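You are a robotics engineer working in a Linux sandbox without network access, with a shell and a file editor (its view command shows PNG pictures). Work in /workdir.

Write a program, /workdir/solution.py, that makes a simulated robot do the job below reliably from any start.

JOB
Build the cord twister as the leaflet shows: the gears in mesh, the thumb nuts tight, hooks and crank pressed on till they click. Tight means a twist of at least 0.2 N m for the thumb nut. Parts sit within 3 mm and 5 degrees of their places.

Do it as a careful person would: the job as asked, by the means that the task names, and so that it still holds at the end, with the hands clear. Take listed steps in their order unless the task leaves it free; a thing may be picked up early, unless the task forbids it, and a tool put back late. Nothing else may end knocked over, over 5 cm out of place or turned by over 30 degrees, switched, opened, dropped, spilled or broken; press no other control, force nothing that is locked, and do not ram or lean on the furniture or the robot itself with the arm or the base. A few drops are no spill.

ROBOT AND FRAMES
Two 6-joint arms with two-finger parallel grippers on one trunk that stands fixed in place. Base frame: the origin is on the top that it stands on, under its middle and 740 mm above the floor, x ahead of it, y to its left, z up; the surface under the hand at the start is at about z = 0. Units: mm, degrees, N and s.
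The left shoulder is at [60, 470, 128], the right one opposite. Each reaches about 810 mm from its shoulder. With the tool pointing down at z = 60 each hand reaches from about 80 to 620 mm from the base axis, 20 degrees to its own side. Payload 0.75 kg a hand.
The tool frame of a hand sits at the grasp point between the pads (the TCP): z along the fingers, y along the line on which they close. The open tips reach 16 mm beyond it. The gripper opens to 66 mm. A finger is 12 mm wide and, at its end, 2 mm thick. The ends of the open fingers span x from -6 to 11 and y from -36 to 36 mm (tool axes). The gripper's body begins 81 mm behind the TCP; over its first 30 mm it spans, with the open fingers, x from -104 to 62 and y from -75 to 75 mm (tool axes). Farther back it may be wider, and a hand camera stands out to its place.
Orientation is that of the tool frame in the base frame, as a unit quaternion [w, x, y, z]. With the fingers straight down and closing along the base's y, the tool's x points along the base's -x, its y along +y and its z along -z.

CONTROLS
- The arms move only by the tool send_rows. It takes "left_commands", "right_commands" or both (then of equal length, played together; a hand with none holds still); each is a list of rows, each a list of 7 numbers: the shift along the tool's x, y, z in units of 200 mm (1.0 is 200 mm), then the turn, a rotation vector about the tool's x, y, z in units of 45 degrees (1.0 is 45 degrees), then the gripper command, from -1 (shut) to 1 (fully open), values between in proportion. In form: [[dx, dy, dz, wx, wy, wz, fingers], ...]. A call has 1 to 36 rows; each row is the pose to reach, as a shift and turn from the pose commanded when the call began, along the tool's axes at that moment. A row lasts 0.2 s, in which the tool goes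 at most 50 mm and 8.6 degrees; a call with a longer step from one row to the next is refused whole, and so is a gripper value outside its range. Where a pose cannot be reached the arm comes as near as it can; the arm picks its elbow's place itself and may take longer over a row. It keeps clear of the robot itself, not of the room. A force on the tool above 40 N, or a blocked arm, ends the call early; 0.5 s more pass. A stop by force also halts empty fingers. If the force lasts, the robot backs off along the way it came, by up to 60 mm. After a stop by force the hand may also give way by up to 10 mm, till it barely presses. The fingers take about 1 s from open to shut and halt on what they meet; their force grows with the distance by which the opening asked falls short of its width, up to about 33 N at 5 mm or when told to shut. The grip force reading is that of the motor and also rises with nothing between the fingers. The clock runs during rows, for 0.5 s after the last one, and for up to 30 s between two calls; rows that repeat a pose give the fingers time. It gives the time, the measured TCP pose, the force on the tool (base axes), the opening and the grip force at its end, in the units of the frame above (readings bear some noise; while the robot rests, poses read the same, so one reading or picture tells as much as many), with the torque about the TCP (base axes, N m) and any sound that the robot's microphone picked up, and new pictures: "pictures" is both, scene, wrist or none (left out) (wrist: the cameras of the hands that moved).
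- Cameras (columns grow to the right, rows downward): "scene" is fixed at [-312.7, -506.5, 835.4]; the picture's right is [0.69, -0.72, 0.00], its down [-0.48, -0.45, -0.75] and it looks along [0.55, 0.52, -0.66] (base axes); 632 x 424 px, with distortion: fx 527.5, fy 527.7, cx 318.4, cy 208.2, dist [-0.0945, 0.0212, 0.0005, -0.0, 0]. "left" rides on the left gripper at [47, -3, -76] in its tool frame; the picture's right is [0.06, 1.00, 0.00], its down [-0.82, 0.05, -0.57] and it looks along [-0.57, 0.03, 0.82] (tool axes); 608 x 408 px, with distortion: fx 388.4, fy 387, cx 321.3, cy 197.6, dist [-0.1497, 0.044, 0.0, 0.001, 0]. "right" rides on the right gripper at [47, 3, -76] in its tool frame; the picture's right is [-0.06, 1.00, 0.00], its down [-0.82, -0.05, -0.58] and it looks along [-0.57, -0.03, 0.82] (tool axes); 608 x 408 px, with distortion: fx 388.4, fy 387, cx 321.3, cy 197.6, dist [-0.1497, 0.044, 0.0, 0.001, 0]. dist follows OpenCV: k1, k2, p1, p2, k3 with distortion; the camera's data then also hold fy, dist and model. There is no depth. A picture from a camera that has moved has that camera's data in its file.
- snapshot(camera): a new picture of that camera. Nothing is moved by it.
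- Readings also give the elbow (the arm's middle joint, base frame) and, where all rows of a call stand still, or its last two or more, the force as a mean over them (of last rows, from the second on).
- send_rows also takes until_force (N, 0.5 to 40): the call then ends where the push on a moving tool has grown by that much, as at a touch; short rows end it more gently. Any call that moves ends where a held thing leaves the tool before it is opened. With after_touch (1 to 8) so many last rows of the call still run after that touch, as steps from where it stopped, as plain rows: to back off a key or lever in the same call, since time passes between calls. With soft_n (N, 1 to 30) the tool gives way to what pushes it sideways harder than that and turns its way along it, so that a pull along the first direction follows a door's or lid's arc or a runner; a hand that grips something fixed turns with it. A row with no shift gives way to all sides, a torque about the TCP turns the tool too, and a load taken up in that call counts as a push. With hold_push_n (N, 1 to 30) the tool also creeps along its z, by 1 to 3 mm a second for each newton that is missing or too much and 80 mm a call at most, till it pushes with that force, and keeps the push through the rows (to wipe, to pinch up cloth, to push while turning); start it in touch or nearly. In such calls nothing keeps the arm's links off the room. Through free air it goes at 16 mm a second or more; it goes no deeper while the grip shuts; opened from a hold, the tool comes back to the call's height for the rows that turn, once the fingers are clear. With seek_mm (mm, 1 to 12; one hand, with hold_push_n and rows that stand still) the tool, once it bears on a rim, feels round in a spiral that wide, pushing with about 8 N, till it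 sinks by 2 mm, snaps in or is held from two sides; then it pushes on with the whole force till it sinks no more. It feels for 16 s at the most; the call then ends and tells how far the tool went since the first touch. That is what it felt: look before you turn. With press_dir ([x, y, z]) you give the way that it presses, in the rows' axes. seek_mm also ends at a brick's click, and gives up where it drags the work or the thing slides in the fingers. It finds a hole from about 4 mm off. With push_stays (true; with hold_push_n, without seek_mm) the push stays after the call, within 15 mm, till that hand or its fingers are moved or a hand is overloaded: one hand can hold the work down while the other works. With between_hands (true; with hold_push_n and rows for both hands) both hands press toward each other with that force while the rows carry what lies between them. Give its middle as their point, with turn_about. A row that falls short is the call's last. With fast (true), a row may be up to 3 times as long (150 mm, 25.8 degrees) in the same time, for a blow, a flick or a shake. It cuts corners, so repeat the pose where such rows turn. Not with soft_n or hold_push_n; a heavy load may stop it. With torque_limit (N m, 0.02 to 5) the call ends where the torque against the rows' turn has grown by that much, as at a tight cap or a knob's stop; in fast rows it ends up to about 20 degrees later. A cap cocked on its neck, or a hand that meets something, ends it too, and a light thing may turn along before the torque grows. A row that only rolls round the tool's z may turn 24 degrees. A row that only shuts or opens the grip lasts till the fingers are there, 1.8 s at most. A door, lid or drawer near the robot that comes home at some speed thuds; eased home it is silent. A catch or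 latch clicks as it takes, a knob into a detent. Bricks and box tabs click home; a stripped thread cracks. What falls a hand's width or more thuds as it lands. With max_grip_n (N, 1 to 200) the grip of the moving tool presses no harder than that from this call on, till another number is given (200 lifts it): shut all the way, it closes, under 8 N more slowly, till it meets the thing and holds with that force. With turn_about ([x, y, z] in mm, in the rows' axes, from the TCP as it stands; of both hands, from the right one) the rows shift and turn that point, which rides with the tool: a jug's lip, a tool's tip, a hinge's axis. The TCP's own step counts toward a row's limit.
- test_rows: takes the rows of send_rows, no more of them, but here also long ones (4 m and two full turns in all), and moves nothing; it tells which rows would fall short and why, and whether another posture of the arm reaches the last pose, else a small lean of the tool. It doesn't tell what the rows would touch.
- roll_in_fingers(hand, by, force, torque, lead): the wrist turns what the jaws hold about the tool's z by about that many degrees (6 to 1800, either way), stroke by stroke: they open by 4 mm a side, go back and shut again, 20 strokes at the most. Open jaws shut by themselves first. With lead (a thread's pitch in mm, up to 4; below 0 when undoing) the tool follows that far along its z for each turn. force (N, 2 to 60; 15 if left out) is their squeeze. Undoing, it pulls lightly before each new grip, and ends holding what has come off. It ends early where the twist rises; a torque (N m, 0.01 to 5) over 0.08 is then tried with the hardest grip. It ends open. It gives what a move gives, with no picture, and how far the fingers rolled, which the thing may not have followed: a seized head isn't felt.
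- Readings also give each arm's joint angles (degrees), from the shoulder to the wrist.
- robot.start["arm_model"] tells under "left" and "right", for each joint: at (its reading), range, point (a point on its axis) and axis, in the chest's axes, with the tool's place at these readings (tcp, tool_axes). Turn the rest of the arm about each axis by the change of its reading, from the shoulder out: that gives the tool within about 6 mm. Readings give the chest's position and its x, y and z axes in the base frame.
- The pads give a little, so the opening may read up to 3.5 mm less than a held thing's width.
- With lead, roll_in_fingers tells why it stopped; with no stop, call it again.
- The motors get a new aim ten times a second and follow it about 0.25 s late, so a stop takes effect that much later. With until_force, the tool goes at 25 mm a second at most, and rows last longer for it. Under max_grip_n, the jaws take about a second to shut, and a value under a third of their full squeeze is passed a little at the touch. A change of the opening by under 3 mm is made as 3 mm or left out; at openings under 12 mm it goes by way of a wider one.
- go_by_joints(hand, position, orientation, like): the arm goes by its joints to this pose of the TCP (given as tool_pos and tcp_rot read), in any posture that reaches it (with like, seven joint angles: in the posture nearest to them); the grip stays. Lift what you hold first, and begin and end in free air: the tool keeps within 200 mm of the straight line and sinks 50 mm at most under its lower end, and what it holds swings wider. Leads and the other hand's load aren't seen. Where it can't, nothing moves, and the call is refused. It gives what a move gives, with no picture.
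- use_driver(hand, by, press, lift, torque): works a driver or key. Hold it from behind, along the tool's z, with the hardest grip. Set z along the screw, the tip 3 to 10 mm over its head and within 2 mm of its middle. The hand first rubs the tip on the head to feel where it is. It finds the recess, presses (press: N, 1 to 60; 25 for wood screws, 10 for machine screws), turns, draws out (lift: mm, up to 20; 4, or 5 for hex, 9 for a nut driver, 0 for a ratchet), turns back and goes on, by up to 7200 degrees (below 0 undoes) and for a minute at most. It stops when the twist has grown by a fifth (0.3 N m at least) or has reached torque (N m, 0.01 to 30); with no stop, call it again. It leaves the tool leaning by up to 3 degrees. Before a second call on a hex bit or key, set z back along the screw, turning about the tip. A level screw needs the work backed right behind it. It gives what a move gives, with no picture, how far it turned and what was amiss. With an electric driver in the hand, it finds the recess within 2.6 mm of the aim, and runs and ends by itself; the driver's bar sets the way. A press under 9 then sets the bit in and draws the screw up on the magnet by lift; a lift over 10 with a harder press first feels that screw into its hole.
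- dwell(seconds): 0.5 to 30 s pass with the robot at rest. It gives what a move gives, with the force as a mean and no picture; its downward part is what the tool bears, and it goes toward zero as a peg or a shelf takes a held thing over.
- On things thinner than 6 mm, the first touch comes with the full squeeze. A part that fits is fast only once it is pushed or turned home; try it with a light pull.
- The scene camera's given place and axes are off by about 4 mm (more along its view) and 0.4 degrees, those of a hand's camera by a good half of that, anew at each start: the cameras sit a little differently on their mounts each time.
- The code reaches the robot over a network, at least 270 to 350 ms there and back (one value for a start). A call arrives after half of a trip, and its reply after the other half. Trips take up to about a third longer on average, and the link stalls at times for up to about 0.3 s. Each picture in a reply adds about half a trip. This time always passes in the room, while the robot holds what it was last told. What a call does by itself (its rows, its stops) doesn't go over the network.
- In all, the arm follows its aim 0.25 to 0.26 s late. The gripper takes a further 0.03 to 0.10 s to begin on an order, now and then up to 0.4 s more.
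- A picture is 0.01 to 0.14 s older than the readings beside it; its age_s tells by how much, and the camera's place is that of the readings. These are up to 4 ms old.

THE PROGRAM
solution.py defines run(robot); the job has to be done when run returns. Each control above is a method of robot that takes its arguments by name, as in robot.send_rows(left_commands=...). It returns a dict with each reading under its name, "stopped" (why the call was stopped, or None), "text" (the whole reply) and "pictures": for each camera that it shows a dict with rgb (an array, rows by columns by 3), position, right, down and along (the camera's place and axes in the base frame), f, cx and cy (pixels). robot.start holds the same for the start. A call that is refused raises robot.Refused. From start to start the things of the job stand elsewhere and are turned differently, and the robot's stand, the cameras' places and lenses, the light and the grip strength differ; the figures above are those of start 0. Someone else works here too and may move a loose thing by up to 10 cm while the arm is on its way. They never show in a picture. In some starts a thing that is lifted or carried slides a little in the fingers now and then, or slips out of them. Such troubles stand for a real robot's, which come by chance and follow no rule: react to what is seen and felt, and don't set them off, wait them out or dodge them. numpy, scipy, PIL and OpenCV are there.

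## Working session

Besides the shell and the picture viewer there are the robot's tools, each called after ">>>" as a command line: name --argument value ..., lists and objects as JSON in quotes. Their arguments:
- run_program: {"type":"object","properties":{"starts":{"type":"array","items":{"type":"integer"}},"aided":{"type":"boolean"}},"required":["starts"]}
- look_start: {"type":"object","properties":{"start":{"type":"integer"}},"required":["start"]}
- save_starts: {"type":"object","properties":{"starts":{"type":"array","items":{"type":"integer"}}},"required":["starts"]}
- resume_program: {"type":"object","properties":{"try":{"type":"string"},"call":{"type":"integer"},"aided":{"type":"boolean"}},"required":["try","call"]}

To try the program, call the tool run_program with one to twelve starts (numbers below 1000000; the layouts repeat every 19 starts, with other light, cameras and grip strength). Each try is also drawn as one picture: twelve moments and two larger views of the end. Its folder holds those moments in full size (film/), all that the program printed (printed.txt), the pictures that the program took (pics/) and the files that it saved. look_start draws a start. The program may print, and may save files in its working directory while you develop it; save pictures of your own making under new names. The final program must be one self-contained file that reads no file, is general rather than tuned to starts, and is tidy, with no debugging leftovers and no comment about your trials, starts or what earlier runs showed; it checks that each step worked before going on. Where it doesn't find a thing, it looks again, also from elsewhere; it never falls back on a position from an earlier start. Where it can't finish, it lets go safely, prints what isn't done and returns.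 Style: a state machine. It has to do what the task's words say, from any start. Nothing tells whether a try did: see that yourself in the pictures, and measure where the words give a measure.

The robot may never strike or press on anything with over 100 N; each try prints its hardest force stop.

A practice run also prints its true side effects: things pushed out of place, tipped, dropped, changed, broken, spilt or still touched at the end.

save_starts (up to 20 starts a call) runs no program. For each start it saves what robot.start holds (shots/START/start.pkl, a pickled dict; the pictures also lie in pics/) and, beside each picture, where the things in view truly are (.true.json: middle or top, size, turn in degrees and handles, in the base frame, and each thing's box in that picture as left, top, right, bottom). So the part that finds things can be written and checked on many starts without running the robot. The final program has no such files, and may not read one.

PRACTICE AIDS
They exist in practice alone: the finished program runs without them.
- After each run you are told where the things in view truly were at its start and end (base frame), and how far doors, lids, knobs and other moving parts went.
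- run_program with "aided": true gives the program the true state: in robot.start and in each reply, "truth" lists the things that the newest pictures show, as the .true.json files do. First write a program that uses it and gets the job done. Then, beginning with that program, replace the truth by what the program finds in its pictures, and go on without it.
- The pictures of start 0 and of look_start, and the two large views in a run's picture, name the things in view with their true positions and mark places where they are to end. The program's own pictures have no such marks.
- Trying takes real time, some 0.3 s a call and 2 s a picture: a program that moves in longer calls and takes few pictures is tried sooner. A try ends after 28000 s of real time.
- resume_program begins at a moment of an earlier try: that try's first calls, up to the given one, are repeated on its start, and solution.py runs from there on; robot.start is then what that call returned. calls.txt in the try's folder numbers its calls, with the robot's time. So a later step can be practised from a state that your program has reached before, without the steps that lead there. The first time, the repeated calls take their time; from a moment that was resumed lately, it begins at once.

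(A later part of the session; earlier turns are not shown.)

```bash
cd /workdir && wc -l src/*.py dev/*.py && cat build.py && cat src/a_geometry.py src/b_vision.py src/c_shapes.py
```

```text
  128 src/a_geometry.py
  300 src/b_vision.py
   78 src/c_shapes.py
  191 src/d_arm.py
  213 src/e_things.py
  135 src/f_plan.py
  322 src/g_job.py
  112 dev/devhead.py
    2 dev/e2.py
   14 dev/e3.py
   13 dev/e4.py
   52 dev/exp1.py
 1560 total
import sys,glob
parts=sorted(glob.glob('/workdir/src/[a-z]_*.py'))
txt='\n'.join(open(p).read().rstrip('\n')+'\n' for p in parts)
open('/workdir/core.py','w').write(txt)
if len(sys.argv)>1:
    tail='' if sys.argv[1]=='final' else '\n\n'+open('/workdir/dev/devhead.py').read()+'\n'+open(sys.argv[1]).read()
    open('/workdir/solution.py','w').write(txt+tail)
import collections
import itertools

import cv2
import numpy as np
from scipy.spatial.transform import Rotation

cv2.setNumThreads(1)

# ---------------------------------------------------------------------------
# Frames and arm kinematics (mm, degrees)
# ---------------------------------------------------------------------------

X, Y, Z = np.eye(3)
DOWN = np.diag([-1.0, 1.0, -1.0])
SHOULDER = {"left": np.array([60.0, 470.0, 128.0]), "right": np.array([60.0, -470.0, 128.0])}
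UPPER_ARM, FOREARM, HAND = np.array([60.0, 0.0, 300.0]), 300.0, 200.0
JOINT_LOW = np.array([-170.0, -100.0, 16.0, -165.0, 18.0, -168.0])
JOINT_HIGH = np.array([170.0, 67.0, 174.0, 165.0, 122.0, 168.0])


def turn(vector):
    """Rotation matrix of a rotation vector in degrees."""
    return cv2.Rodrigues(np.radians(np.asarray(vector, float)))[0]


def turn_of(matrix):
    return np.degrees(Rotation.from_matrix(matrix[:3, :3]).as_rotvec())


def frame(place=(0, 0, 0), rotation=None):
    pose = np.eye(4)
    pose[:3, 3] = place
    if rotation is not None:
        pose[:3, :3] = rotation
    return pose


def flat(place, yaw=0.0):
    return frame(place, turn(Z * yaw))


def inv(pose):
    return frame(-pose[:3, :3].T @ pose[:3, 3], pose[:3, :3].T)


def apply(pose, points):
    return np.asarray(points, float) @ pose[:3, :3].T + pose[:3, 3]


def shifted(pose, by):
    return frame(pose[:3, 3] + by, pose[:3, :3])


def nudged(pose, step):
    """The pose shifted by step[:3] and turned about its own origin by step[3:], in outer axes."""
    return frame(pose[:3, 3] + step[:3], turn(step[3:]) @ pose[:3, :3])


def step_between(old, new):
    return np.r_[new[:3, 3] - old[:3, 3], turn_of(new[:3, :3] @ old[:3, :3].T)]


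def wrap(angle, period=360.0):
    return (angle + period / 2) % period - period / 2


def heading(vector):
    return np.degrees(np.arctan2(vector[1], vector[0]))


def towards(angle):
    return np.array([np.cos(np.radians(angle)), np.sin(np.radians(angle)), 0.0])


def norm(vector):
    return np.linalg.norm(vector, axis=-1)


def unit(vector):
    return vector / (norm(vector)[..., None] + 1e-12)


def tilt_of(pose):
    return np.degrees(np.arccos(np.clip(pose[2, 2], -1, 1)))


def hand_turn(yaw, pitch=0.0):
    """Fingers down with the camera looking towards yaw; a positive pitch lowers the camera's side."""
    return turn(Z * yaw) @ turn(-Y * pitch) @ DOWN


def chain(side, joints):
    """Tool pose, and a point on each joint's axis with that axis."""
    waist = turn(Z * joints[0])
    upper = waist @ turn(Y * joints[1])
    fore = upper @ turn(Y * joints[2])
    roll = fore @ turn(Z * joints[3])
    tool = roll @ turn(Y * joints[4]) @ turn(Z * joints[5])
    elbow = SHOULDER[side] + upper @ UPPER_ARM
    wrist = elbow + fore[:, 2] * FOREARM
    points = np.array([SHOULDER[side], SHOULDER[side], elbow, wrist, wrist, wrist])
    axes = np.array([Z, waist[:, 1], waist[:, 1], fore[:, 2], roll[:, 1], tool[:, 2]])
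    return frame(wrist + tool[:, 2] * HAND, tool), points, axes


def forward(side, joints):
    return chain(side, joints)[0]


def inverse(side, pose):
    """Elbow-up joint angles of a tool pose, or None where the arm is too short."""
    wrist = pose[:3, 3] - pose[:3, 2] * HAND - SHOULDER[side]
    span, upper = norm(wrist), norm(UPPER_ARM)
    if not 30 < span < upper + FOREARM - 0.5:
        return None
    slope = np.degrees(np.arctan2(norm(wrist[:2]), wrist[2]))
    rise = np.degrees(np.arccos((upper ** 2 + span ** 2 - FOREARM ** 2) / (2 * upper * span)))
    drop = np.degrees(np.arccos((FOREARM ** 2 + span ** 2 - upper ** 2) / (2 * FOREARM * span)))
    shoulder = slope - rise - np.degrees(np.arctan2(UPPER_ARM[0], UPPER_ARM[2]))
    rest = (turn(Z * heading(wrist)) @ turn(Y * (slope + drop))).T @ pose[:3, :3]
    return np.array([heading(wrist), shoulder, slope + drop - shoulder, heading(rest[:, 2]), tilt_of(rest),
                     heading([-rest[2, 0], rest[2, 1]])])


def within_limits(joints):
    return joints is not None and bool(np.all((joints > JOINT_LOW) & (joints < JOINT_HIGH)))


# ---------------------------------------------------------------------------
# Pictures, and fitting the outline of a known shape to them
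# ---------------------------------------------------------------------------


class View:
    """One picture with its lens and the pose of its camera."""

    def __init__(self, picture, camera, fingers=()):
        self.image = cv2.GaussianBlur(picture["rgb"].astype(np.float32), (0, 0), 0.6)
        self.focal = np.array([picture["f"], picture.get("fy", picture["f"])], float)
        self.centre = np.array([picture["cx"], picture["cy"]], float)
        self.dist = np.array(picture.get("dist", np.zeros(5)), float)
        self.camera, self.cache = camera, {}
        self.hidden = np.zeros(self.image.shape[:2], np.uint8)
        for corners in fingers:
            cv2.fillConvexPoly(self.hidden, cv2.convexHull(np.int32(self.pixels(corners))), 1)

    @property
    def eye(self):
        return self.camera[:3, 3]

    def pixels(self, points):
        seen = (np.asarray(points, float) - self.eye) @ self.camera[:3, :3]
        depth = np.maximum(seen[..., 2], 1.0)
        x, y = seen[..., 0] / depth, seen[..., 1] / depth
        k1, k2, p1, p2, k3 = self.dist
        r = np.minimum(x * x + y * y, 1.5)
        gain = 1 + r * (k1 + r * (k2 + r * k3))
        x, y = np.clip(x, -30, 30), np.clip(y, -30, 30)
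        bent = [x * gain + 2 * p1 * x * y + p2 * (r + 2 * x * x), y * gain + p1 * (r + 2 * y * y) + 2 * p2 * x * y]
        return np.stack(bent, -1) * self.focal + self.centre

    def rays(self, pixels):
        pixels = np.asarray(pixels, float)
        lens = np.array([[self.focal[0], 0, self.centre[0]], [0, self.focal[1], self.centre[1]], [0, 0, 1]])
        plain = cv2.undistortPoints(pixels.reshape(-1, 1, 2), lens, self.dist)[:, 0]
        return (np.c_[plain, np.ones(len(plain))] @ self.camera[:3, :3].T).reshape(pixels.shape[:-1] + (3,))

    def at_height(self, pixels, z):
        ray = self.rays(pixels)
        return self.eye + ray * (z - self.eye[2]) / np.minimum(ray[..., 2:], -1e-3)

    def inside(self, pixels, margin=2):
        rows, columns = self.hidden.shape
        u, v = pixels[..., 0], pixels[..., 1]
        return (u > margin) & (u < columns - 1 - margin) & (v > margin) & (v < rows - 1 - margin)

    def lookup(self, table, pixels):
        rows, columns = self.hidden.shape
        return table[np.clip(np.round(pixels[..., 1]).astype(int), 0, rows - 1),
                     np.clip(np.round(pixels[..., 0]).astype(int), 0, columns - 1)]

    def clear(self, pixels):
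        return self.inside(pixels) & (self.lookup(self.hidden, pixels) == 0)

    def covered(self, solids):
        """Mask of where these solids are seen."""
        mask = np.zeros_like(self.hidden)
        for solid in solids:
            ahead = solid.corners[(solid.corners - self.eye) @ self.camera[:3, 2] > 20]
            if len(ahead):
                cv2.fillConvexPoly(mask, cv2.convexHull(np.int32(np.clip(self.pixels(ahead), -5000, 5000))), 1)
        return mask > 0

    def colours(self, pixels, image=None):
        grid = np.float32(pixels if pixels.ndim == 3 else pixels[None])
        found = cv2.remap(self.image if image is None else image, grid[..., 0], grid[..., 1], cv2.INTER_LINEAR,
                          borderMode=cv2.BORDER_REPLICATE)
        return found if pixels.ndim == 3 else found[0]


def level(colour):
    return (colour[..., 0] + colour[..., 1] + colour[..., 2]) / 3 + 20


def yellowness(colour):
    return ((colour[..., 0] + colour[..., 1]) / 2 - colour[..., 2]) / level(colour)


def redness(colour):
    return (colour[..., 0] - colour[..., 1]) / level(colour)


def greenness(colour):
    return (colour[..., 1] - colour[..., 0]) / level(colour)


def blueness(colour):
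    return (colour[..., 2] - colour[..., 0]) / level(colour)


def lightness(colour):
    return np.log(level(colour))


def darkness(colour):
    return -lightness(colour)


# For each paint: what falls when its outline is crossed outwards (None: any change), and by how much at least.
PAINTS = {"green": (greenness, 0.07), "yellow": (yellowness, 0.12), "red": (redness, 0.12),
          "black": (darkness, 0.16), "white": (None, 0.035), "steel": (None, 0.05), "glass": (blueness, 0.035),
          "wood": (yellowness, 0.08), "finger": (darkness, 0.25)}


class Solid:
    """A convex piece of a thing. Its outline is measured in pictures if it has a paint."""

    def __init__(self, corners, paint=None, weight=1.0, hides=True):
        self.corners, self.paint, self.weight, self.hides = np.asarray(corners, float), paint, weight, hides

    def moved(self, pose, weight=1.0):
        return Solid(apply(pose, self.corners), self.paint, self.weight * weight, self.hides)


def ring(radius, z, count=32, at=(0, 0)):
    angle = np.arange(count) * 2 * np.pi / count
    return np.c_[at[0] + radius * np.cos(angle), at[1] + radius * np.sin(angle), np.full(count, float(z))]


def drum(paint, *rings, at=(0, 0), **options):
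    """A round convex piece through rings of (radius, height)."""
    return Solid(np.vstack([ring(radius, z, at=at) for radius, z in rings]), paint, **options)


def block(paint, xs, ys, zs, **options):
    return Solid([(x, y, z) for x in xs for y in ys for z in zs], paint, **options)


def outline(view, solids, pose, others=(), spacing=3.0):
    """Points on the visible outline of a thing: place in its frame, outward direction in the picture, paint, weight."""
    placed = [solid.moved(pose) for solid in solids] + list(others)
    hulls = []
    tops = np.full(view.hidden.shape, -1e3, np.float32)
    paints = np.full(view.hidden.shape, -1, np.int8)
    names = list(PAINTS)
    for solid in placed:
        pixels = view.pixels(solid.corners)
        order = cv2.convexHull(np.float32(pixels), returnPoints=False)[:, 0]
        hulls.append((order, pixels[order]))
    for index in np.argsort([solid.corners[:, 2].max() for solid in placed]):
        solid = placed[index]
        if solid.hides:
            polygon = np.int32(np.round(np.clip(hulls[index][1], -3000, 3000) * 16))
            cv2.fillConvexPoly(tops, polygon, float(solid.corners[:, 2].max()), shift=4)
            cv2.fillConvexPoly(paints, polygon, names.index(solid.paint) if solid.paint else 99, shift=4)
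    found = []
    for solid, (order, polygon) in zip(solids, hulls):
        if not solid.paint or not solid.weight:
            continue
        ends = solid.corners[np.r_[order, order[0]]]
        run = np.r_[0, np.cumsum(norm(np.roll(polygon, -1, 0) - polygon))]
        marks = np.arange(spacing / 2, run[-1], max(spacing, run[-1] / 260))
        edge = np.searchsorted(run, marks, "right") - 1
        share = (marks - run[edge]) / (run[edge + 1] - run[edge])
        along = ends[edge + 1] - ends[edge]
        found.append(np.c_[ends[edge] + along * share[:, None], unit(along),
                           np.tile([names.index(solid.paint), solid.weight, solid.hides], (len(edge), 1))])
    found = np.vstack(found)
    points = apply(pose, found[:, :3])
    pixels = view.pixels(points)
    along = unit(view.pixels(points + 0.05 * found[:, 3:6] @ pose[:3, :3].T) - pixels)
    normals = np.c_[along[:, 1], -along[:, 0]]
    outer, inner = pixels + 2.0 * normals, pixels - 1.5 * normals
    keep = view.clear(pixels + 3 * normals) & view.clear(pixels - 3 * normals)
    keep &= (view.lookup(tops, outer) < points[:, 2] + 0.5) & (view.lookup(paints, outer) != found[:, 6])
    keep &= np.where(found[:, 8] > 0, view.lookup(paints, inner) == found[:, 6],
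                     view.lookup(tops, inner) < points[:, 2] + 0.5)
    return found[keep, :3], normals[keep], found[keep, 6].astype(int), found[keep, 7]


def find_edges(view, pixels, normals, paints, reach):
    """Offset of the best edge along each normal, and whether there is one."""
    steps = np.arange(-reach - 3, reach + 3.01, 0.5)
    lines = pixels[:, None] + normals[:, None] * steps[None, :, None]
    colours = view.colours(lines)
    fall = np.zeros((len(pixels), len(steps) - 12))
    for index, (measure, least) in enumerate(PAINTS.values()):
        mine = paints == index
        if not mine.any():
            continue
        before, after = colours[mine, 3:-9], colours[mine, 9:-3]
        if measure is None:
            fall[mine] = norm(before - after) / (0.87 * (level(before) + level(after))) / least
        else:
            fall[mine] = (measure(before) - measure(after)) / least
    fall *= view.clear(lines[:, 3:-9]) & view.clear(lines[:, 9:-3])
    best = (fall * (1 - 0.4 * (steps[6:-6] / reach) ** 2)).argmax(1)
    rows = np.arange(len(pixels))
    window = colours[rows[:, None], best[:, None] + np.arange(13)]
    change = window[:, 1:4].mean(1) - window[:, 9:12].mean(1)
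    slope = np.maximum((-np.diff(window, axis=1) * change[:, None]).sum(-1), 0) ** 2
    slope *= np.exp(-0.5 * ((np.arange(12) - 5.5) / 5) ** 2)
    fine = (slope * (np.arange(12) - 5.5) / 2).sum(1) / (slope.sum(1) + 1e-9)
    return steps[best + 6] + fine, fall[rows, best] > 1


class Fit:
    """The pose of a thing that best explains the edges in some views.

    spread is the doubt about the guess, as six figures (shift and turn) or as a covariance, in the axes and about
    the origin of the guess. support is the share of the expected outline that lies on an edge.
    """

    def __init__(self, views, solids, guess, spread, reaches=(10, 6, 3, 2), others=()):
        spread = np.asarray(spread, float)
        prior = np.diag(1 / spread ** 2) if spread.ndim == 1 else np.linalg.inv(spread)
        self.pose, self.step, self.support, self.count = guess, np.zeros(6), 0.0, 0
        self.evidence, self.doubt = np.zeros((6, 6)), np.linalg.inv(prior)
        for reach in reaches:
            edges, expected = [], 0.0
            for view in views:
                points, normals, paints, weights = outline(view, solids, self.pose, others)
                if len(points):
                    pixels = view.pixels(apply(self.pose, points))
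                    offsets, good = find_edges(view, pixels, normals, paints, reach)
                    found = pixels + normals * offsets[:, None]
                    edges.append((view, points[good], normals[good], found[good], weights[good]))
                    expected += weights.sum()
            if sum(len(edge[1]) for edge in edges) < 6:
                self.support, self.count = 0.0, 0
                return
            weights = np.concatenate([edge[4] for edge in edges])
            for attempt in range(4):
                misses = self._misses(edges, guess, self.step)
                if attempt == 0:
                    slopes = np.array([self._misses(edges, guess, self.step + 0.01 * axis) - misses
                                       for axis in np.eye(6)]).T / 0.01
                trust = weights / (1 + (misses / max(0.6, reach / (2 + attempt))) ** 2) ** 2
                self.evidence = slopes.T @ (slopes * trust[:, None])
                self.step -= np.linalg.solve(self.evidence + prior, slopes.T @ (trust * misses) + prior @ self.step)
            self.pose = guess @ frame(self.step[:3], turn(self.step[3:]))
            near = abs(self._misses(edges, guess, self.step)) < 1.0
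            self.support, self.count = weights[near].sum() / expected, int(near.sum())
        self.doubt = np.linalg.inv(self.evidence + prior)

    @staticmethod
    def _misses(edges, guess, step):
        pose = guess @ frame(step[:3], turn(step[3:]))
        return np.concatenate([((view.pixels(apply(pose, points)) - found) * normals).sum(1)
                               for view, points, normals, found, _ in edges])



def scan(views, solids, poses, reach, others=()):
    """The one of some poses whose outline lies best on edges when it is slid up to reach mm over the table."""
    steps = np.linspace(-reach, reach, 2 * int(min(reach / 0.8, 12)) + 1)
    shifts = np.stack(np.meshgrid(steps, steps, [0.0]), -1).reshape(-1, 3)
    best, best_score = poses[0], -1.0
    for pose in poses:
        score, expected = np.zeros(len(shifts)), 4.0
        for view in views:
            points, normals, paints, weights = outline(view, solids, pose, others)
            every = slice(None, None, 1 + len(points) // 100)
            points, normals, paints, weights = apply(pose, points[every]), normals[every], paints[every], weights[every]
            pixels = view.pixels(points)
            slides = [view.pixels(points + axis) - pixels for axis in (X, Y)]
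            pixels = pixels + shifts[:, None, :1] * slides[0] + shifts[:, None, 1:2] * slides[1]
            for index in np.unique(paints):
                mine = paints == index
                slope = view.colours(pixels[:, mine], paint_slopes(view, index))
                fall = -(slope * normals[mine]).sum(-1)
                fall = abs(fall) if list(PAINTS.values())[index][0] is None else np.maximum(fall, 0)
                score += (fall / (fall + 1.5) * (fall / (norm(slope) + 1e-6)) ** 2) @ weights[mine]
            expected += weights.sum()
        if score.max() / expected > best_score:
            best, best_score = shifted(pose, shifts[score.argmax()]), score.max() / expected
    return best, best_score


def paint_slopes(view, index):
    if index not in view.cache:
        measure, least = list(PAINTS.values())[index]
        values = cv2.GaussianBlur((measure or lightness)(view.image) / least, (0, 0), 0.8)
        slopes = np.dstack([cv2.Sobel(values, cv2.CV_32F, 1, 0), cv2.Sobel(values, cv2.CV_32F, 0, 1)]) / 2
        slopes[cv2.dilate(view.hidden, np.ones((5, 5))) > 0] = 0
        slopes[[0, -1]] = slopes[:, [0, -1]] = 0
        view.cache[index] = slopes
    return view.cache[index]


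def tint(view, name):
    """Mask of one of the kit's colours, or of fine grey detail."""
    if name not in view.cache:
        image, shown = view.image, view.hidden == 0
        gold, red, light = (image[..., 1] - image[..., 2]) / level(image), redness(image), lightness(image)
        grey = cv2.erode(np.uint8((abs(red) < 0.13) & (abs(gold) < 0.15) & shown), np.ones((3, 3))) > 0
        dark = (light < np.percentile(light[shown], 75) - 0.7) & (abs(red) < 0.2) & (gold < 0.15)
        slope = np.hypot(cv2.Sobel(light, cv2.CV_32F, 1, 0), cv2.Sobel(light, cv2.CV_32F, 0, 1)) / 8
        wood = (red > 0.14) & (red < 0.5) & (gold > 0.1) & (gold < 0.42)
        disc = cv2.getStructuringElement(cv2.MORPH_ELLIPSE, (41, 41))
        shaded = cv2.morphologyEx(cv2.blur(light, (3, 3)), cv2.MORPH_BLACKHAT, disc) > 0.2
        on_wood = cv2.morphologyEx(np.uint8(wood), cv2.MORPH_CLOSE, disc) > 0
        masks = {"yellow": (gold > 0.36) & (red > -0.05) & (red < 0.5), "red": red > 0.55, "wood": wood, "dark": dark,
                 "green": (red < -0.15) & (gold > 0.02), "busy": grey & ~dark & (slope > 0.025),
                 "steel": grey & ~dark & ((slope > 0.025) | shaded | on_wood), "rough": (slope > 0.025) | dark}
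        view.cache.update({key: mask & shown for key, mask in masks.items()})
    return view.cache[name]

# ---------------------------------------------------------------------------
# Shapes of the kit and of the hand. A part's origin is the middle of its bore's mouth, z runs up the bore.
# ---------------------------------------------------------------------------

PLATE_TOP, WASHER_TOP, PIN_TOP, POST_TOP = 11.0, 13.0, 23.0, 57.3
COVER_FOOT, COVER_TOP, SHAFT_SHOULDER, SHAFT_TOP = 36.0, 41.0, 45.0, 55.0
MIDDLE_PIN, CRANK_PIN = np.array([25.0, 0.0]), np.array([-35.3, 0.0])
SMALL_PINS = [MIDDLE_PIN + 45.3 * towards(angle)[:2] for angle in (0, 120, -120)]
POSTS = [np.array([-87.7, 0.0]), np.array([57.7, 51.9]), np.array([57.7, -51.9])]
PAD_X, TIP_Z = 2.8, 16.2


def gear(paint, teeth, root, tip, hub, shaft):
    middle = (root + tip) / 2
    tooth = [(radius, side * width, z) for radius, width in ((root - 0.5, 1.8), (middle, 1.6), (tip, 0.7))
             for side in (-1, 1) for z in (0.2, 6.4)] + [(root - 0.5, 0, 7.8), (tip - 0.6, 0, 7.6)]
    solids = [Solid(apply(flat((0, 0, 0), k * 360 / teeth), tooth), paint) for k in range(teeth)]
    solids.append(drum(paint, (root, 0.2), (root, 7.6)))
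    solids.append(drum("steel" if paint == "white" else paint, (hub, 8), (hub, 21), (hub - 0.8, 21.8)))
    if shaft:
        solids.append(drum("steel", (4.7, 22), (4.7, 31.5), weight=0.4))
        solids.append(drum("steel", (3.5, 32), (3.5, 40.3), (2.2, 42)))
    return solids


def wire(path):
    """A bent steel wire in the plane y = 0, through points (x, z)."""
    bead = 1.25 * unit(np.array([(x, y, z) for x in (-1, 0, 1) for y in (-1, 0, 1) for z in (-1, 0, 1) if x or y or z]))
    return [Solid(np.vstack([bead + (x, 0, z) for x, z in ends]), "steel", weight=0.5) for ends in zip(path, path[1:])]


HOOK_BODY = [drum("steel", (8, 0), (8, 15.3), (5.1, 18.3))] + wire([(0, 18.3), (0, 24.6)])
HOOK_LOOP = wire([(0, 32.6) + 8.1 * towards(angle)[:2] for angle in range(-90, 211, 30)])
SHAPES = {
    "middle gear": gear("white", 24, 27.1, 32.0, 11.9, False),
    "crank gear": gear("red", 24, 27.1, 32.0, 11.9, True),
    "small gear": gear("yellow", 12, 12.0, 17.0, 9.9, True),
    "sleeve": [drum("black", (8, 0.2), (8, 24.8))],
    "cover": [block("glass", (-127, 63), (-66, 66), (0, 5), hides=False), drum("black", (9.9, 5), (9.9, 24), (9, 25))],
    "nut": [drum("yellow", (12.8, 2.2), (12.8, 13))],
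    "hook": HOOK_BODY + HOOK_LOOP,
    "crank": [drum("black", (9, 0), (9, 17.2)), block("black", (-8.6, 37.3), (-6.5, 6.5), (17.2, 22.2)),
              drum("red", (5.7, 22.2), (7.8, 24.3), (7.8, 44), (5.7, 46.1), at=(29.9, 0))],
    "peg board": [block("wood", (-100, 100), (-30, 30), (0, 8)), drum("wood", (4, 8), (4, 25), at=(79, 20.5))]
    + [drum("wood", (3.2, 8), (3.2, 20), at=(x, -7.5)) for x in (-77.5, -26, 25.5, 77.5)],
    "roll": [drum("wood", (18, 0), (18, 76), (6, 85)), drum("wood", (5, 85), (5, 97))],
}
PLATE = Solid([(x * (104.7 - inset), y * (69.7 - inset), z) for x in (-1, 1) for y in (-1, 1)
               for inset, z in ((0, PLATE_TOP - 1.4), (1.4, PLATE_TOP))], "green")
BASE = [PLATE, block("green", (-104.7, 104.7), (-69.7, 69.7), (0, PLATE_TOP - 1.4), weight=0)]
for pin in [MIDDLE_PIN, CRANK_PIN, *SMALL_PINS]:
    BASE.append(drum("yellow", (8, PLATE_TOP), (8, WASHER_TOP), at=pin))
    BASE.append(drum("steel", (2.8, WASHER_TOP), (2.8, PIN_TOP - 1), (1.8, PIN_TOP), at=pin, weight=0.3))
for post in POSTS:
    BASE.append(drum(None, (3, PLATE_TOP), (3, 43), at=post))
    BASE.append(drum("steel", (3, 43), (3, POST_TOP - 1.2), (2, POST_TOP - 0.2), at=post, weight=0.5))

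# The leaflet's origin is the middle of its foot; it leans back along x, and two green prints give it away.
LEAFLET_FACE = frame(rotation=turn(Y * 30))
LEAFLET = [block(None, (x - 12, x + 10), (y - 8, y + 113), (0, min(265, 15 + 1.73 * (x + 12))))
           for x in range(0, 170, 12) for y in range(-210, 210, 105)]
LEAFLET_PRINTS = [np.array([(-73, 16), (-176, 16), (-176, 85), (-73, 85)]), np.array([(83, 40), (-9, 18), (-32, 60), (60, 82)])]
ROBOT = [drum(None, (52, 0), (52, 50)), drum(None, (36, 0), (36, 400))]
for shoulder in SHOULDER.values():
    ROBOT += [drum(None, (116, 0), (116, 22), at=shoulder), drum(None, (62, 0), (62, 170), at=shoulder)]

FINGER = np.array([(-1.9, 0, TIP_Z), (8.1, 0, TIP_Z), (8.1, 1.75, TIP_Z), (-16, 2.35, -41.3), (20.1, 25, -41.3),
                   (-16, 25, -41.3)])
FINGER_SHADOW = np.array([(-2.6, -0.6, TIP_Z + 0.5), (8.8, -0.6, TIP_Z + 0.5), (8.8, 2.6, TIP_Z + 0.5),
                          (-24, 2.6, -70), (21.5, 26, -41.3), (24, 34, -55), (-24, 70, -70), (4, 70, -25)])


def pair(points, gap):
    """The same points on both fingers, in the tool frame."""
    one = points + (0, gap / 2, 0)
    return [one, one * (1, -1, 1)]
```

```bash
cd /workdir && cat src/d_arm.py src/e_things.py
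```

```text
# ---------------------------------------------------------------------------
# An arm. Its poses are true poses: readings corrected by a model of its errors that is learnt from the base.
# ---------------------------------------------------------------------------

WIDE, SHUT = 66.0, 0.0
# Six joint offsets, the give of five joints under load (degrees per N m), and the seat of the fingers.
ERRORS_EXPECTED = np.r_[np.zeros(6), 0.05, 0.05, 0.3, 0.1, 0.0, np.zeros(6)]
ERRORS_SPREAD = np.array([1.5, 1, 1, 2, 2, 2.5, 0.06, 0.12, 0.4, 0.3, 0.1, 0.4, 0.3, 0.6, 0.15, 0.15, 0.1])
SIGHTING_NOISE = np.diag([0.2, 0.2, 0.2, 0.06, 0.06, 0.06]) ** 2


class Trouble(Exception):
    """A step did not go as planned."""


def weight_torques(side, joints):
    tool, points, axes = chain(side, joints)
    masses = [((points[1] + points[2]) / 2, 0.8), ((points[2] + points[3]) / 2, 0.7), (apply(tool, (-15, 0, -120)), 0.7)]
    torques = np.zeros(6)
    for joint in range(1, 6):
        for place, mass in masses[min(joint - 1, 2):]:
            lever = place - points[joint]
            torques[joint] += (axes[joint, 1] * lever[0] - axes[joint, 0] * lever[1]) * mass * 9.81e-3
    return torques


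def joint_errors(side, joints, errors):
    return errors[:6] + np.r_[0, errors[6:11]] * weight_torques(side, joints)


def true_pose(side, joints, errors):
    return forward(side, joints + joint_errors(side, joints, errors)) @ frame(errors[11:14], turn(errors[14:]))


def camera_of(picture):
    left, _, right = np.linalg.svd(np.array([picture["right"], picture["down"], picture["along"]]).T)
    return frame(picture["position"], left @ right)


def eased(count):
    share = np.arange(1, count + 1) / count
    return share - 0.6 * np.sin(2 * np.pi * share) / (2 * np.pi)


class Arm:
    def __init__(self, robot, side):
        self.robot, self.side = robot, side
        self.errors, self.slack, self.opening = ERRORS_EXPECTED.copy(), np.zeros(6), WIDE
        self.read(robot.start)
        picture = robot.start["pictures"][side]
        self.mount = inv(forward(side, self.joints)) @ camera_of(picture)
        fingers = [Solid(corners, "finger") for corners in pair(FINGER, self.gap)]
        fit = Fit([View(picture, self.mount)], fingers, np.eye(4), (3, 3, 3, 0.25, 0.25, 0.25), (16, 10, 6, 3, 2))
        if fit.support > 0.4:
            self.mount = inv(fit.pose) @ self.mount

    def read(self, reply):
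        w, x, y, z = reply[self.side + "_tcp_rot"]
        self.reply, self.gap = reply, reply[self.side + "_finger_gap"]
        self.joints = inverse(self.side, frame(reply[self.side + "_tool_pos"], Rotation.from_quat([x, y, z, w]).as_matrix()))
        return reply

    @property
    def pose(self):
        return true_pose(self.side, self.joints, self.errors)

    def solve(self, pose):
        """The joint readings at which the tool truly has this pose, or None."""
        joints = inverse(self.side, pose @ inv(frame(self.errors[11:14], turn(self.errors[14:]))))
        return None if joints is None else joints - joint_errors(self.side, joints, self.errors)

    def reaches(self, pose):
        return within_limits(self.solve(pose))

    def look(self):
        if self.side not in (self.reply.get("pictures") or {}):
            self.read(self.robot.snapshot(camera=self.side))
        return Shot(self, self.reply["pictures"][self.side])

    def line(self, goal, start=None, pace=25.0):
        """Joint readings along a straight line, about pace mm a row."""
        start = self.pose if start is None else start
        step = step_between(start, goal)
        count = int(np.ceil(max(norm(step[:3]) / pace, norm(step[3:]) / 4.0, 0.5)))
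        return [self.solve(nudged(start, step * share)) for share in eased(count)]

    def swing(self, start, goal, pace=25.0):
        """Joint readings along an even turn of all joints."""
        poses = [forward(self.side, start + (goal - start) * share) for share in np.linspace(0, 1, 9)]
        steps = np.array([step_between(*ends) for ends in zip(poses, poses[1:])])
        count = int(np.ceil(8 * max(norm(steps[:, :3]).max() / pace, norm(steps[:, 3:]).max() / (0.17 * pace), 0.1)))
        return [start + (goal - start) * share for share in eased(count)]

    def friction(self, joints):
        """How far each joint rests off its command: by the arm's weight, and to either side of that by friction."""
        load = weight_torques(self.side, joints)[1]
        return np.array([0, -0.19 * load, -0.3, 0, 0, 0]), np.array([0.33, 0.1 + 0.085 * abs(load), 0.4, 0.07, 0.07, 0.24])

    def follow(self, path, picture=False, pressing=False, **options):
        """Move through joint readings, leading each joint by the slack that its friction takes up."""
        if any(joints is None for joints in path):
            raise Trouble("out of reach")
        sag, band = self.friction(self.joints)
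        last, aims = self.joints, [self.joints + sag + self.slack]
        for joints in (*path, path[-1]):
            sag, band = self.friction(joints)
            moves = abs(joints - last) > 0.03
            self.slack = np.where(moves, np.sign(joints - last) * band, np.clip(self.slack, -band, band))
            last = np.where(moves, joints, last)
            aim = last + sag + self.slack
            step = step_between(forward(self.side, aims[-1]), forward(self.side, aim))
            aims += list(np.linspace(aims[-1], aim, 2 + int(max(norm(step[:3]) / 46, norm(step[3:]) / 7.8)))[1:])
        poses = [forward(self.side, aim) for aim in aims]
        while len(poses) > 1:
            origin, rows = inv(poses[0]), []
            while len(poses) > 1 and len(rows) < 36 and not (rows and norm(np.array(rows[-1][3:6])) > 3.5):
                poses.pop(0)
                rows.append(self.row(origin @ poses[0]))
            self.send(rows, picture and len(poses) == 1, **options)
            if self.reply["stopped"]:
                self.slack = np.zeros(6)
                raise Trouble(f"the {self.side} arm was stopped: {self.reply['stopped']}")
        if pressing:
            self.slack = self.slack + last - self.joints

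    def row(self, change):
        return [float(value) for value in (*change[:3, 3] / 200, *turn_of(change) / 45, self.opening / 33 - 1)]

    def send(self, rows, picture=False, **options):
        if picture:
            options["pictures"] = "wrist"
        return self.read(self.robot.send_rows(**{self.side + "_commands": rows}, **options))

    def go(self, goal, pace=25.0, **options):
        self.follow(self.line(goal, pace=pace), **options)

    def settle(self, goal, within=0.7, tries=4):
        """Correct the tool's place sideways with the wrist alone, whose joints have next to no friction."""
        for _ in range(tries):
            tool, points, axes = chain(self.side, self.joints)
            miss = step_between(self.pose, goal)[[0, 1, 5]]
            if norm(miss[:2]) < within and abs(miss[2]) < within / 2:
                break
            slopes = np.c_[np.radians(np.cross(axes[3:], tool[:3, 3] - points[3:]))[:, :2], axes[3:, 2]].T
            self.follow([self.joints + np.r_[0, 0, 0, np.clip(np.linalg.lstsq(slopes, miss, rcond=0.02)[0], -2, 2)]])

    def grip(self, opening, picture=False, **options):
        self.opening = opening
        self.send([self.row(np.eye(4))] * 2, picture, **options)


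class Shot(View):
    """A hand camera's picture, with the arm's state at that moment."""

    def __init__(self, arm, picture):
        self.arm, self.joints, self.tool = arm, arm.joints, arm.pose
        super().__init__(picture, self.tool @ arm.mount, [apply(self.tool, side) for side in pair(FINGER_SHADOW, arm.gap)])

    def refresh(self):
        self.tool = true_pose(self.arm.side, self.joints, self.arm.errors)
        self.camera = self.tool @ self.arm.mount


def calibrate(arms, sightings, base):
    """Fit the arms' errors and the base's place to sightings (shot, fit) of the base; returns the base's pose."""
    size = len(ERRORS_SPREAD)
    expected = np.r_[np.tile(ERRORS_EXPECTED, len(arms)), base[:2, 3], heading(base[:, 0])]
    spread = np.r_[np.tile(ERRORS_SPREAD, len(arms)), 50, 50, 10]
    seen = []
    for shot, base_in_tool, evidence in sightings:
        noise = np.linalg.inv(evidence + 1e-3 * np.eye(6)) + SIGHTING_NOISE
        seen.append((arms.index(shot.arm), shot.joints, base_in_tool, np.linalg.cholesky(np.linalg.inv(noise)).T))

    def misses(values):
        back, found = inv(flat((*values[-3:-1], 0), values[-1])), []
        for index, joints, base_in_tool, scale in seen:
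            miss = back @ true_pose(arms[index].side, joints, values[index * size:][:size]) @ base_in_tool
            found.append(scale @ np.r_[miss[:3, 3], turn_of(miss)])
        return np.array(found)

    values = expected.copy()
    for attempt in range(6):
        now = misses(values)
        trust = 1 / np.sqrt(1 + (norm(now)[:, None] / (3 + 300 / 5 ** attempt)) ** 2)
        slopes = np.array([((misses(values + 0.01 * step) - now) * trust).ravel() for step in np.diag(spread)]).T / 0.01
        pull = slopes.T @ (now * trust).ravel() + (values - expected) / spread
        values = values - spread * np.linalg.solve(slopes.T @ slopes + np.eye(len(values)), pull)
    for index, arm in enumerate(arms):
        arm.errors = values[index * size:][:size]
    return flat((*values[-3:-1], 0), values[-1])

# ---------------------------------------------------------------------------
# Finding things
# ---------------------------------------------------------------------------


def standing(period=1.0, step=1.0):
    return [flat((0, 0, 0), yaw) for yaw in np.arange(0, period, step)]


def lying(anchor, height, rolls=(0,), step=15):
    """Poses of a part on its side that has its point anchor so high over the origin."""
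    return [flat((0, 0, height), yaw) @ frame(rotation=turn(Y * 90)) @ flat((0, 0, 0), roll) @ frame(-np.array(anchor))
            for yaw in range(0, 360, step) for roll in rolls]


# How a kind of thing is given away by a patch of a tint (its size, height and fill), the poses in which it may
# rest about that patch, and how much of its outline has to be seen.
Look = collections.namedtuple("Look", "tint size height fill poses support")
LOOKS = {
    "peg board": Look("wood", 40, 8, 0.3, standing(360, 4), 0.6),
    "roll": Look("wood", 12, 40, 0.45, standing(), 0.45),
    "cover": Look("dark", 5, 15, 0.35, standing(360, 3), 0.65),
    "crank gear": Look("red", 14, 9, 0.5, standing(15, 3.75), 0.6),
    "crank": Look("red", 4, 9, 0.3, lying((29.9, 0, 35), 8.5, (90, -90), 10), 0.55),
    "small gear": Look("yellow", 7, 9, 0.35, standing(30, 7.5), 0.6),
    "nut": Look("yellow", 7, 8, 0.35, standing(), 0.6),
    "sleeve": Look("dark", 5, 12, 0.35, standing(), 0.75),
    "middle gear": Look("busy", 20, 8, 0.1, standing(15, 3.75), 0.48),
    "hook": Look("steel", 6, 8, 0.2, lying((0, 0, 12), 8), 0.42),
}
TABLE = np.stack(np.meshgrid(np.arange(-40, 680, 2.0), np.arange(-440, 700, 2.0), [0.0], indexing="ij"), -1)[:, :, 0]


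class Thing:
    def __init__(self, kind, pose, score=0.0):
        self.kind, self.pose, self.score = kind, pose, score

    @property
    def solids(self):
        return [solid.moved(self.pose) for solid in SHAPES[self.kind]]

    @property
    def middle(self):
        return apply(self.pose, middle_of(self.kind))

    @property
    def upright(self):
        return tilt_of(self.pose) < 20


def corners_of(solids):
    return np.vstack([solid.corners for solid in solids])


def middle_of(kind):
    corners = corners_of(SHAPES[kind])
    return (corners.min(0) + corners.max(0)) / 2


def spread_of(pose, doubts, about=(0, 0, 0)):
    """Doubts along and about outer axes through a point of a thing, as a covariance in the thing's own axes."""
    axes = np.kron(np.eye(2), pose[:3, :3].T)
    axes[:3, 3:] = np.radians(np.cross(about, pose[:3, :3]).T)
    return axes @ np.diag(np.array(doubts, float) ** 2) @ axes.T


def patches(views, look, aside=None):
    """The places at which the views agree on a patch of the tint, the strongest first."""
    places, amount, seen = TABLE + Z * look.height, np.zeros(TABLE.shape[:2], np.float32), 0.0
    for index, view in enumerate(views):
        pixels = view.pixels(places)
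        weight = view.clear(pixels) * np.float32(np.clip((520 - norm(places - view.eye)) / 200, 0, 1))
        if aside:
            weight *= ~view.lookup(aside[index], pixels)
        amount, seen = amount + weight * view.lookup(tint(view, look.tint), pixels), seen + weight
    share = amount / np.maximum(seen, 0.1)
    amount = cv2.GaussianBlur(share, (0, 0), look.size / 2)
    if look.tint == "steel":
        amount -= 1.5 * cv2.GaussianBlur(share, (0, 0), 2 * look.size)
    peaks = (amount == cv2.dilate(amount, np.ones((9, 9)))) & (amount > look.fill)
    found = []
    for place in TABLE[peaks][np.argsort(-amount[peaks])]:
        if all(norm(place - other) > max(10, look.size) for other in found):
            found.append(place)
    return found


def best_views(views, points, count, aside=None):
    """The views that show some points best."""
    ranked = []
    for index, view in enumerate(views):
        pixels = view.pixels(points)
        shown = (view.clear(pixels) & ~view.lookup(aside[index], pixels) if aside else view.clear(pixels)).mean()
        distance = norm(points.mean(0) - view.eye)
        if shown > 0.45 and distance < 500:
            ranked.append((shown ** 3 / (distance + 100), view))
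    return [view for _, view in sorted(ranked, key=lambda entry: -entry[0])[:count]]


def hook_poses(pose):
    """A lying hook either way round, with its nose level or down and its loop at any roll."""
    body = flat(apply(pose, (0, 0, 8)), heading(pose[:, 2]))
    return [body @ flat((0, 0, rise), end) @ frame(rotation=turn(Y * tilt)) @ flat((0, 0, -8), roll) for end in (0, 180)
            for tilt, rise, rolls in ((90, 0, range(0, 360, 30)), (104, 1.7, (90, -90))) for roll in rolls]


def identify(kind, views, poses, reach, others=()):
    """The thing of this kind that best explains the views, from some poses slid by up to reach mm."""
    solids = SHAPES[kind]
    pose, _ = scan(views, HOOK_BODY if kind == "hook" else solids, poses, reach, others)
    lean = 0.5 if tilt_of(pose) < 20 else 6
    if kind == "hook" and lean > 1:
        pose = Fit(views, HOOK_BODY[:1], pose, spread_of(pose, (3, 3, 1, 0.5, 0.5, 6), (0, 0, 8)), (4, 3), others).pose
        pose, _ = scan(views, solids, hook_poses(pose), 2.5, others)
    pose = Fit(views, solids, pose, spread_of(pose, (3, 3, 1.5, lean, lean, 5), middle_of(kind)), (5, 3, 2), others).pose
    fits = [Fit([view], solids, pose, (1, 1, 1, 0.5, 0.5, 0.5), (3, 2), others) for view in views]
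    return Thing(kind, pose, sum(fit.support * fit.count for fit in fits) / (sum(fit.count for fit in fits) + 1))


def clutter(place, views, explained):
    """The share of unexplained detail round a place."""
    around, rough = np.vstack([place + ring(radius, 0, 64) for radius in (28, 32, 36, 40)]), []
    for view in views:
        pixels = view.pixels(around)
        free = view.clear(pixels) & (view.lookup(cv2.dilate(np.uint8(view.covered(explained)), np.ones((9, 9))), pixels) == 0)
        rough += list(view.lookup(tint(view, "rough"), pixels)[free])
    return sum(rough) / (len(rough) + 1)


def find_things(views, wanted, fixed, known=(), where=lambda place: True):
    """Find so many things of each kind. The fixed solids and the known things are left aside."""
    found, aside = [], [view.covered(fixed) for view in views]

    def set_aside(thing):
        solids = {"peg board": [], "cover": thing.solids[1:]}.get(thing.kind, thing.solids)
        for view, mask in zip(views, aside):
            mask |= cv2.dilate(np.uint8(view.covered(solids)), np.ones((5, 5))) > 0

    for thing in known:
        set_aside(thing)
    for kind, look in LOOKS.items():
        if not wanted.get(kind):
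            continue
        boards = [thing for thing in (*known, *found) if thing.kind == "peg board"]
        candidates = []
        for place in [place for place in patches(views, look, aside) if where(place)][:8 + 2 * wanted[kind]]:
            poses = [shifted(pose, place) for pose in look.poses]
            near = [board for board in boards if np.all(abs(apply(inv(board.pose), place)[:2]) < (125, 55))]
            if any(np.all(abs(apply(inv(board.pose), place)[:2]) < (104, 34)) for board in near) and kind != "roll":
                poses += [shifted(pose, Z * 8) for pose in poses]
            chosen = best_views(views, place + ring(2 * look.size, look.height), 3, aside)
            if chosen:
                others = [solid for board in near for solid in board.solids]
                thing = identify(kind, chosen, poses, 6 + 0.6 * look.size, others)
                if kind == "hook":
                    thing.score *= 1 - 2 * clutter(thing.middle, chosen, [*fixed, *others, *(
                        solid for other in (*known, *found) for solid in other.solids)])
                candidates.append(thing)
        count = 0
        for thing in sorted(candidates, key=lambda thing: -thing.score):
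            rivals = [other for other in (*known, *found) if other.kind == kind or other.kind not in ("peg board", "cover")]
            if count < wanted[kind] and thing.score > look.support and all(
                    norm(thing.middle - other.middle) > 18 for other in rivals):
                found.append(thing)
                set_aside(thing)
                count += 1
    return found


def find_base(view):
    """The fit of the bare base, from the pattern of its brass washers, or None."""
    green, pins = tint(view, "green"), np.array([(*pin, 0) for pin in (MIDDLE_PIN, CRANK_PIN, *SMALL_PINS)])
    washers = np.array([place for place in patches([view], Look("yellow", 6, WASHER_TOP, 0.2, None, None))
                        if view.lookup(green, view.pixels(place + ring(15, PLATE_TOP))).mean() > 0.5])
    plate = np.array([(x, y, PLATE_TOP) for x in np.linspace(-95, 95, 9) for y in np.linspace(-60, 60, 7)])
    guesses = []
    for one, other in itertools.combinations(washers, 2):
        for first, second in itertools.permutations(pins, 2):
            if abs(norm(other - one) / norm(second - first) - 1) < 0.2:
                pose = flat((one + other) / 2, heading(other - one) - heading(second - first)) @ frame(-(first + second) / 2)
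                misses = norm(apply(pose, pins)[:, None] - washers).min(0)
                pixels = view.pixels(apply(pose, plate))
                greens = view.lookup(green, pixels)[view.clear(pixels)]
                guesses.append((np.maximum(0, 1 - misses / 12).sum() + 4 * greens.sum() / (len(greens) + 1), pose))
    guesses.sort(key=lambda guess: -guess[0])
    fits = [Fit([view], BASE, pose, (15, 15, 20, 5, 5, 5), (24, 16, 10, 6, 3, 2)) for _, pose in guesses[:3]]
    fits = [fit for fit in fits if fit.support > 0.7 and fit.count > 80]
    return max(fits, key=lambda fit: fit.support) if fits else None


def find_leaflet(views, fixed):
    """The leaflet's pose: where the rims of its prints are green inside and not outside. None if it is not seen."""
    marks, signs = [], []
    for corners in LEAFLET_PRINTS:
        for start, end in zip(corners, np.roll(corners, -1, 0)):
            outwards = unit(end - start)[::-1] * (-1, 1)
            for share, sign in itertools.product((0.25, 0.75), (1, -1)):
                marks.append((0, *(start + (end - start) * share - 6 * sign * outwards)))
                signs.append(sign)
    marks = apply(LEAFLET_FACE, marks)
    places = np.stack(np.meshgrid(np.arange(420, 680, 6.0), np.arange(-200, 500, 6.0), [0.0]), -1).reshape(-1, 1, 3)
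    greens = [(view, tint(view, "green") & ~view.covered(fixed)) for view in views if view.camera[0, 2] > 0.35][:6]
    best, best_score = None, 0.3
    for yaw in range(-18, 19, 3):
        points, amount, seen = places + apply(flat((0, 0, 0), yaw), marks), 0.0, 0.3
        for view, green in greens:
            pixels = view.pixels(points)
            amount, seen = amount + view.lookup(green, pixels) * view.clear(pixels), seen + view.clear(pixels)
        score = np.broadcast_to(amount / seen, points.shape[:2]) @ signs / (len(signs) / 2)
        if score.max() > best_score:
            best, best_score = flat(places[score.argmax(), 0], yaw), score.max()
    return best
```

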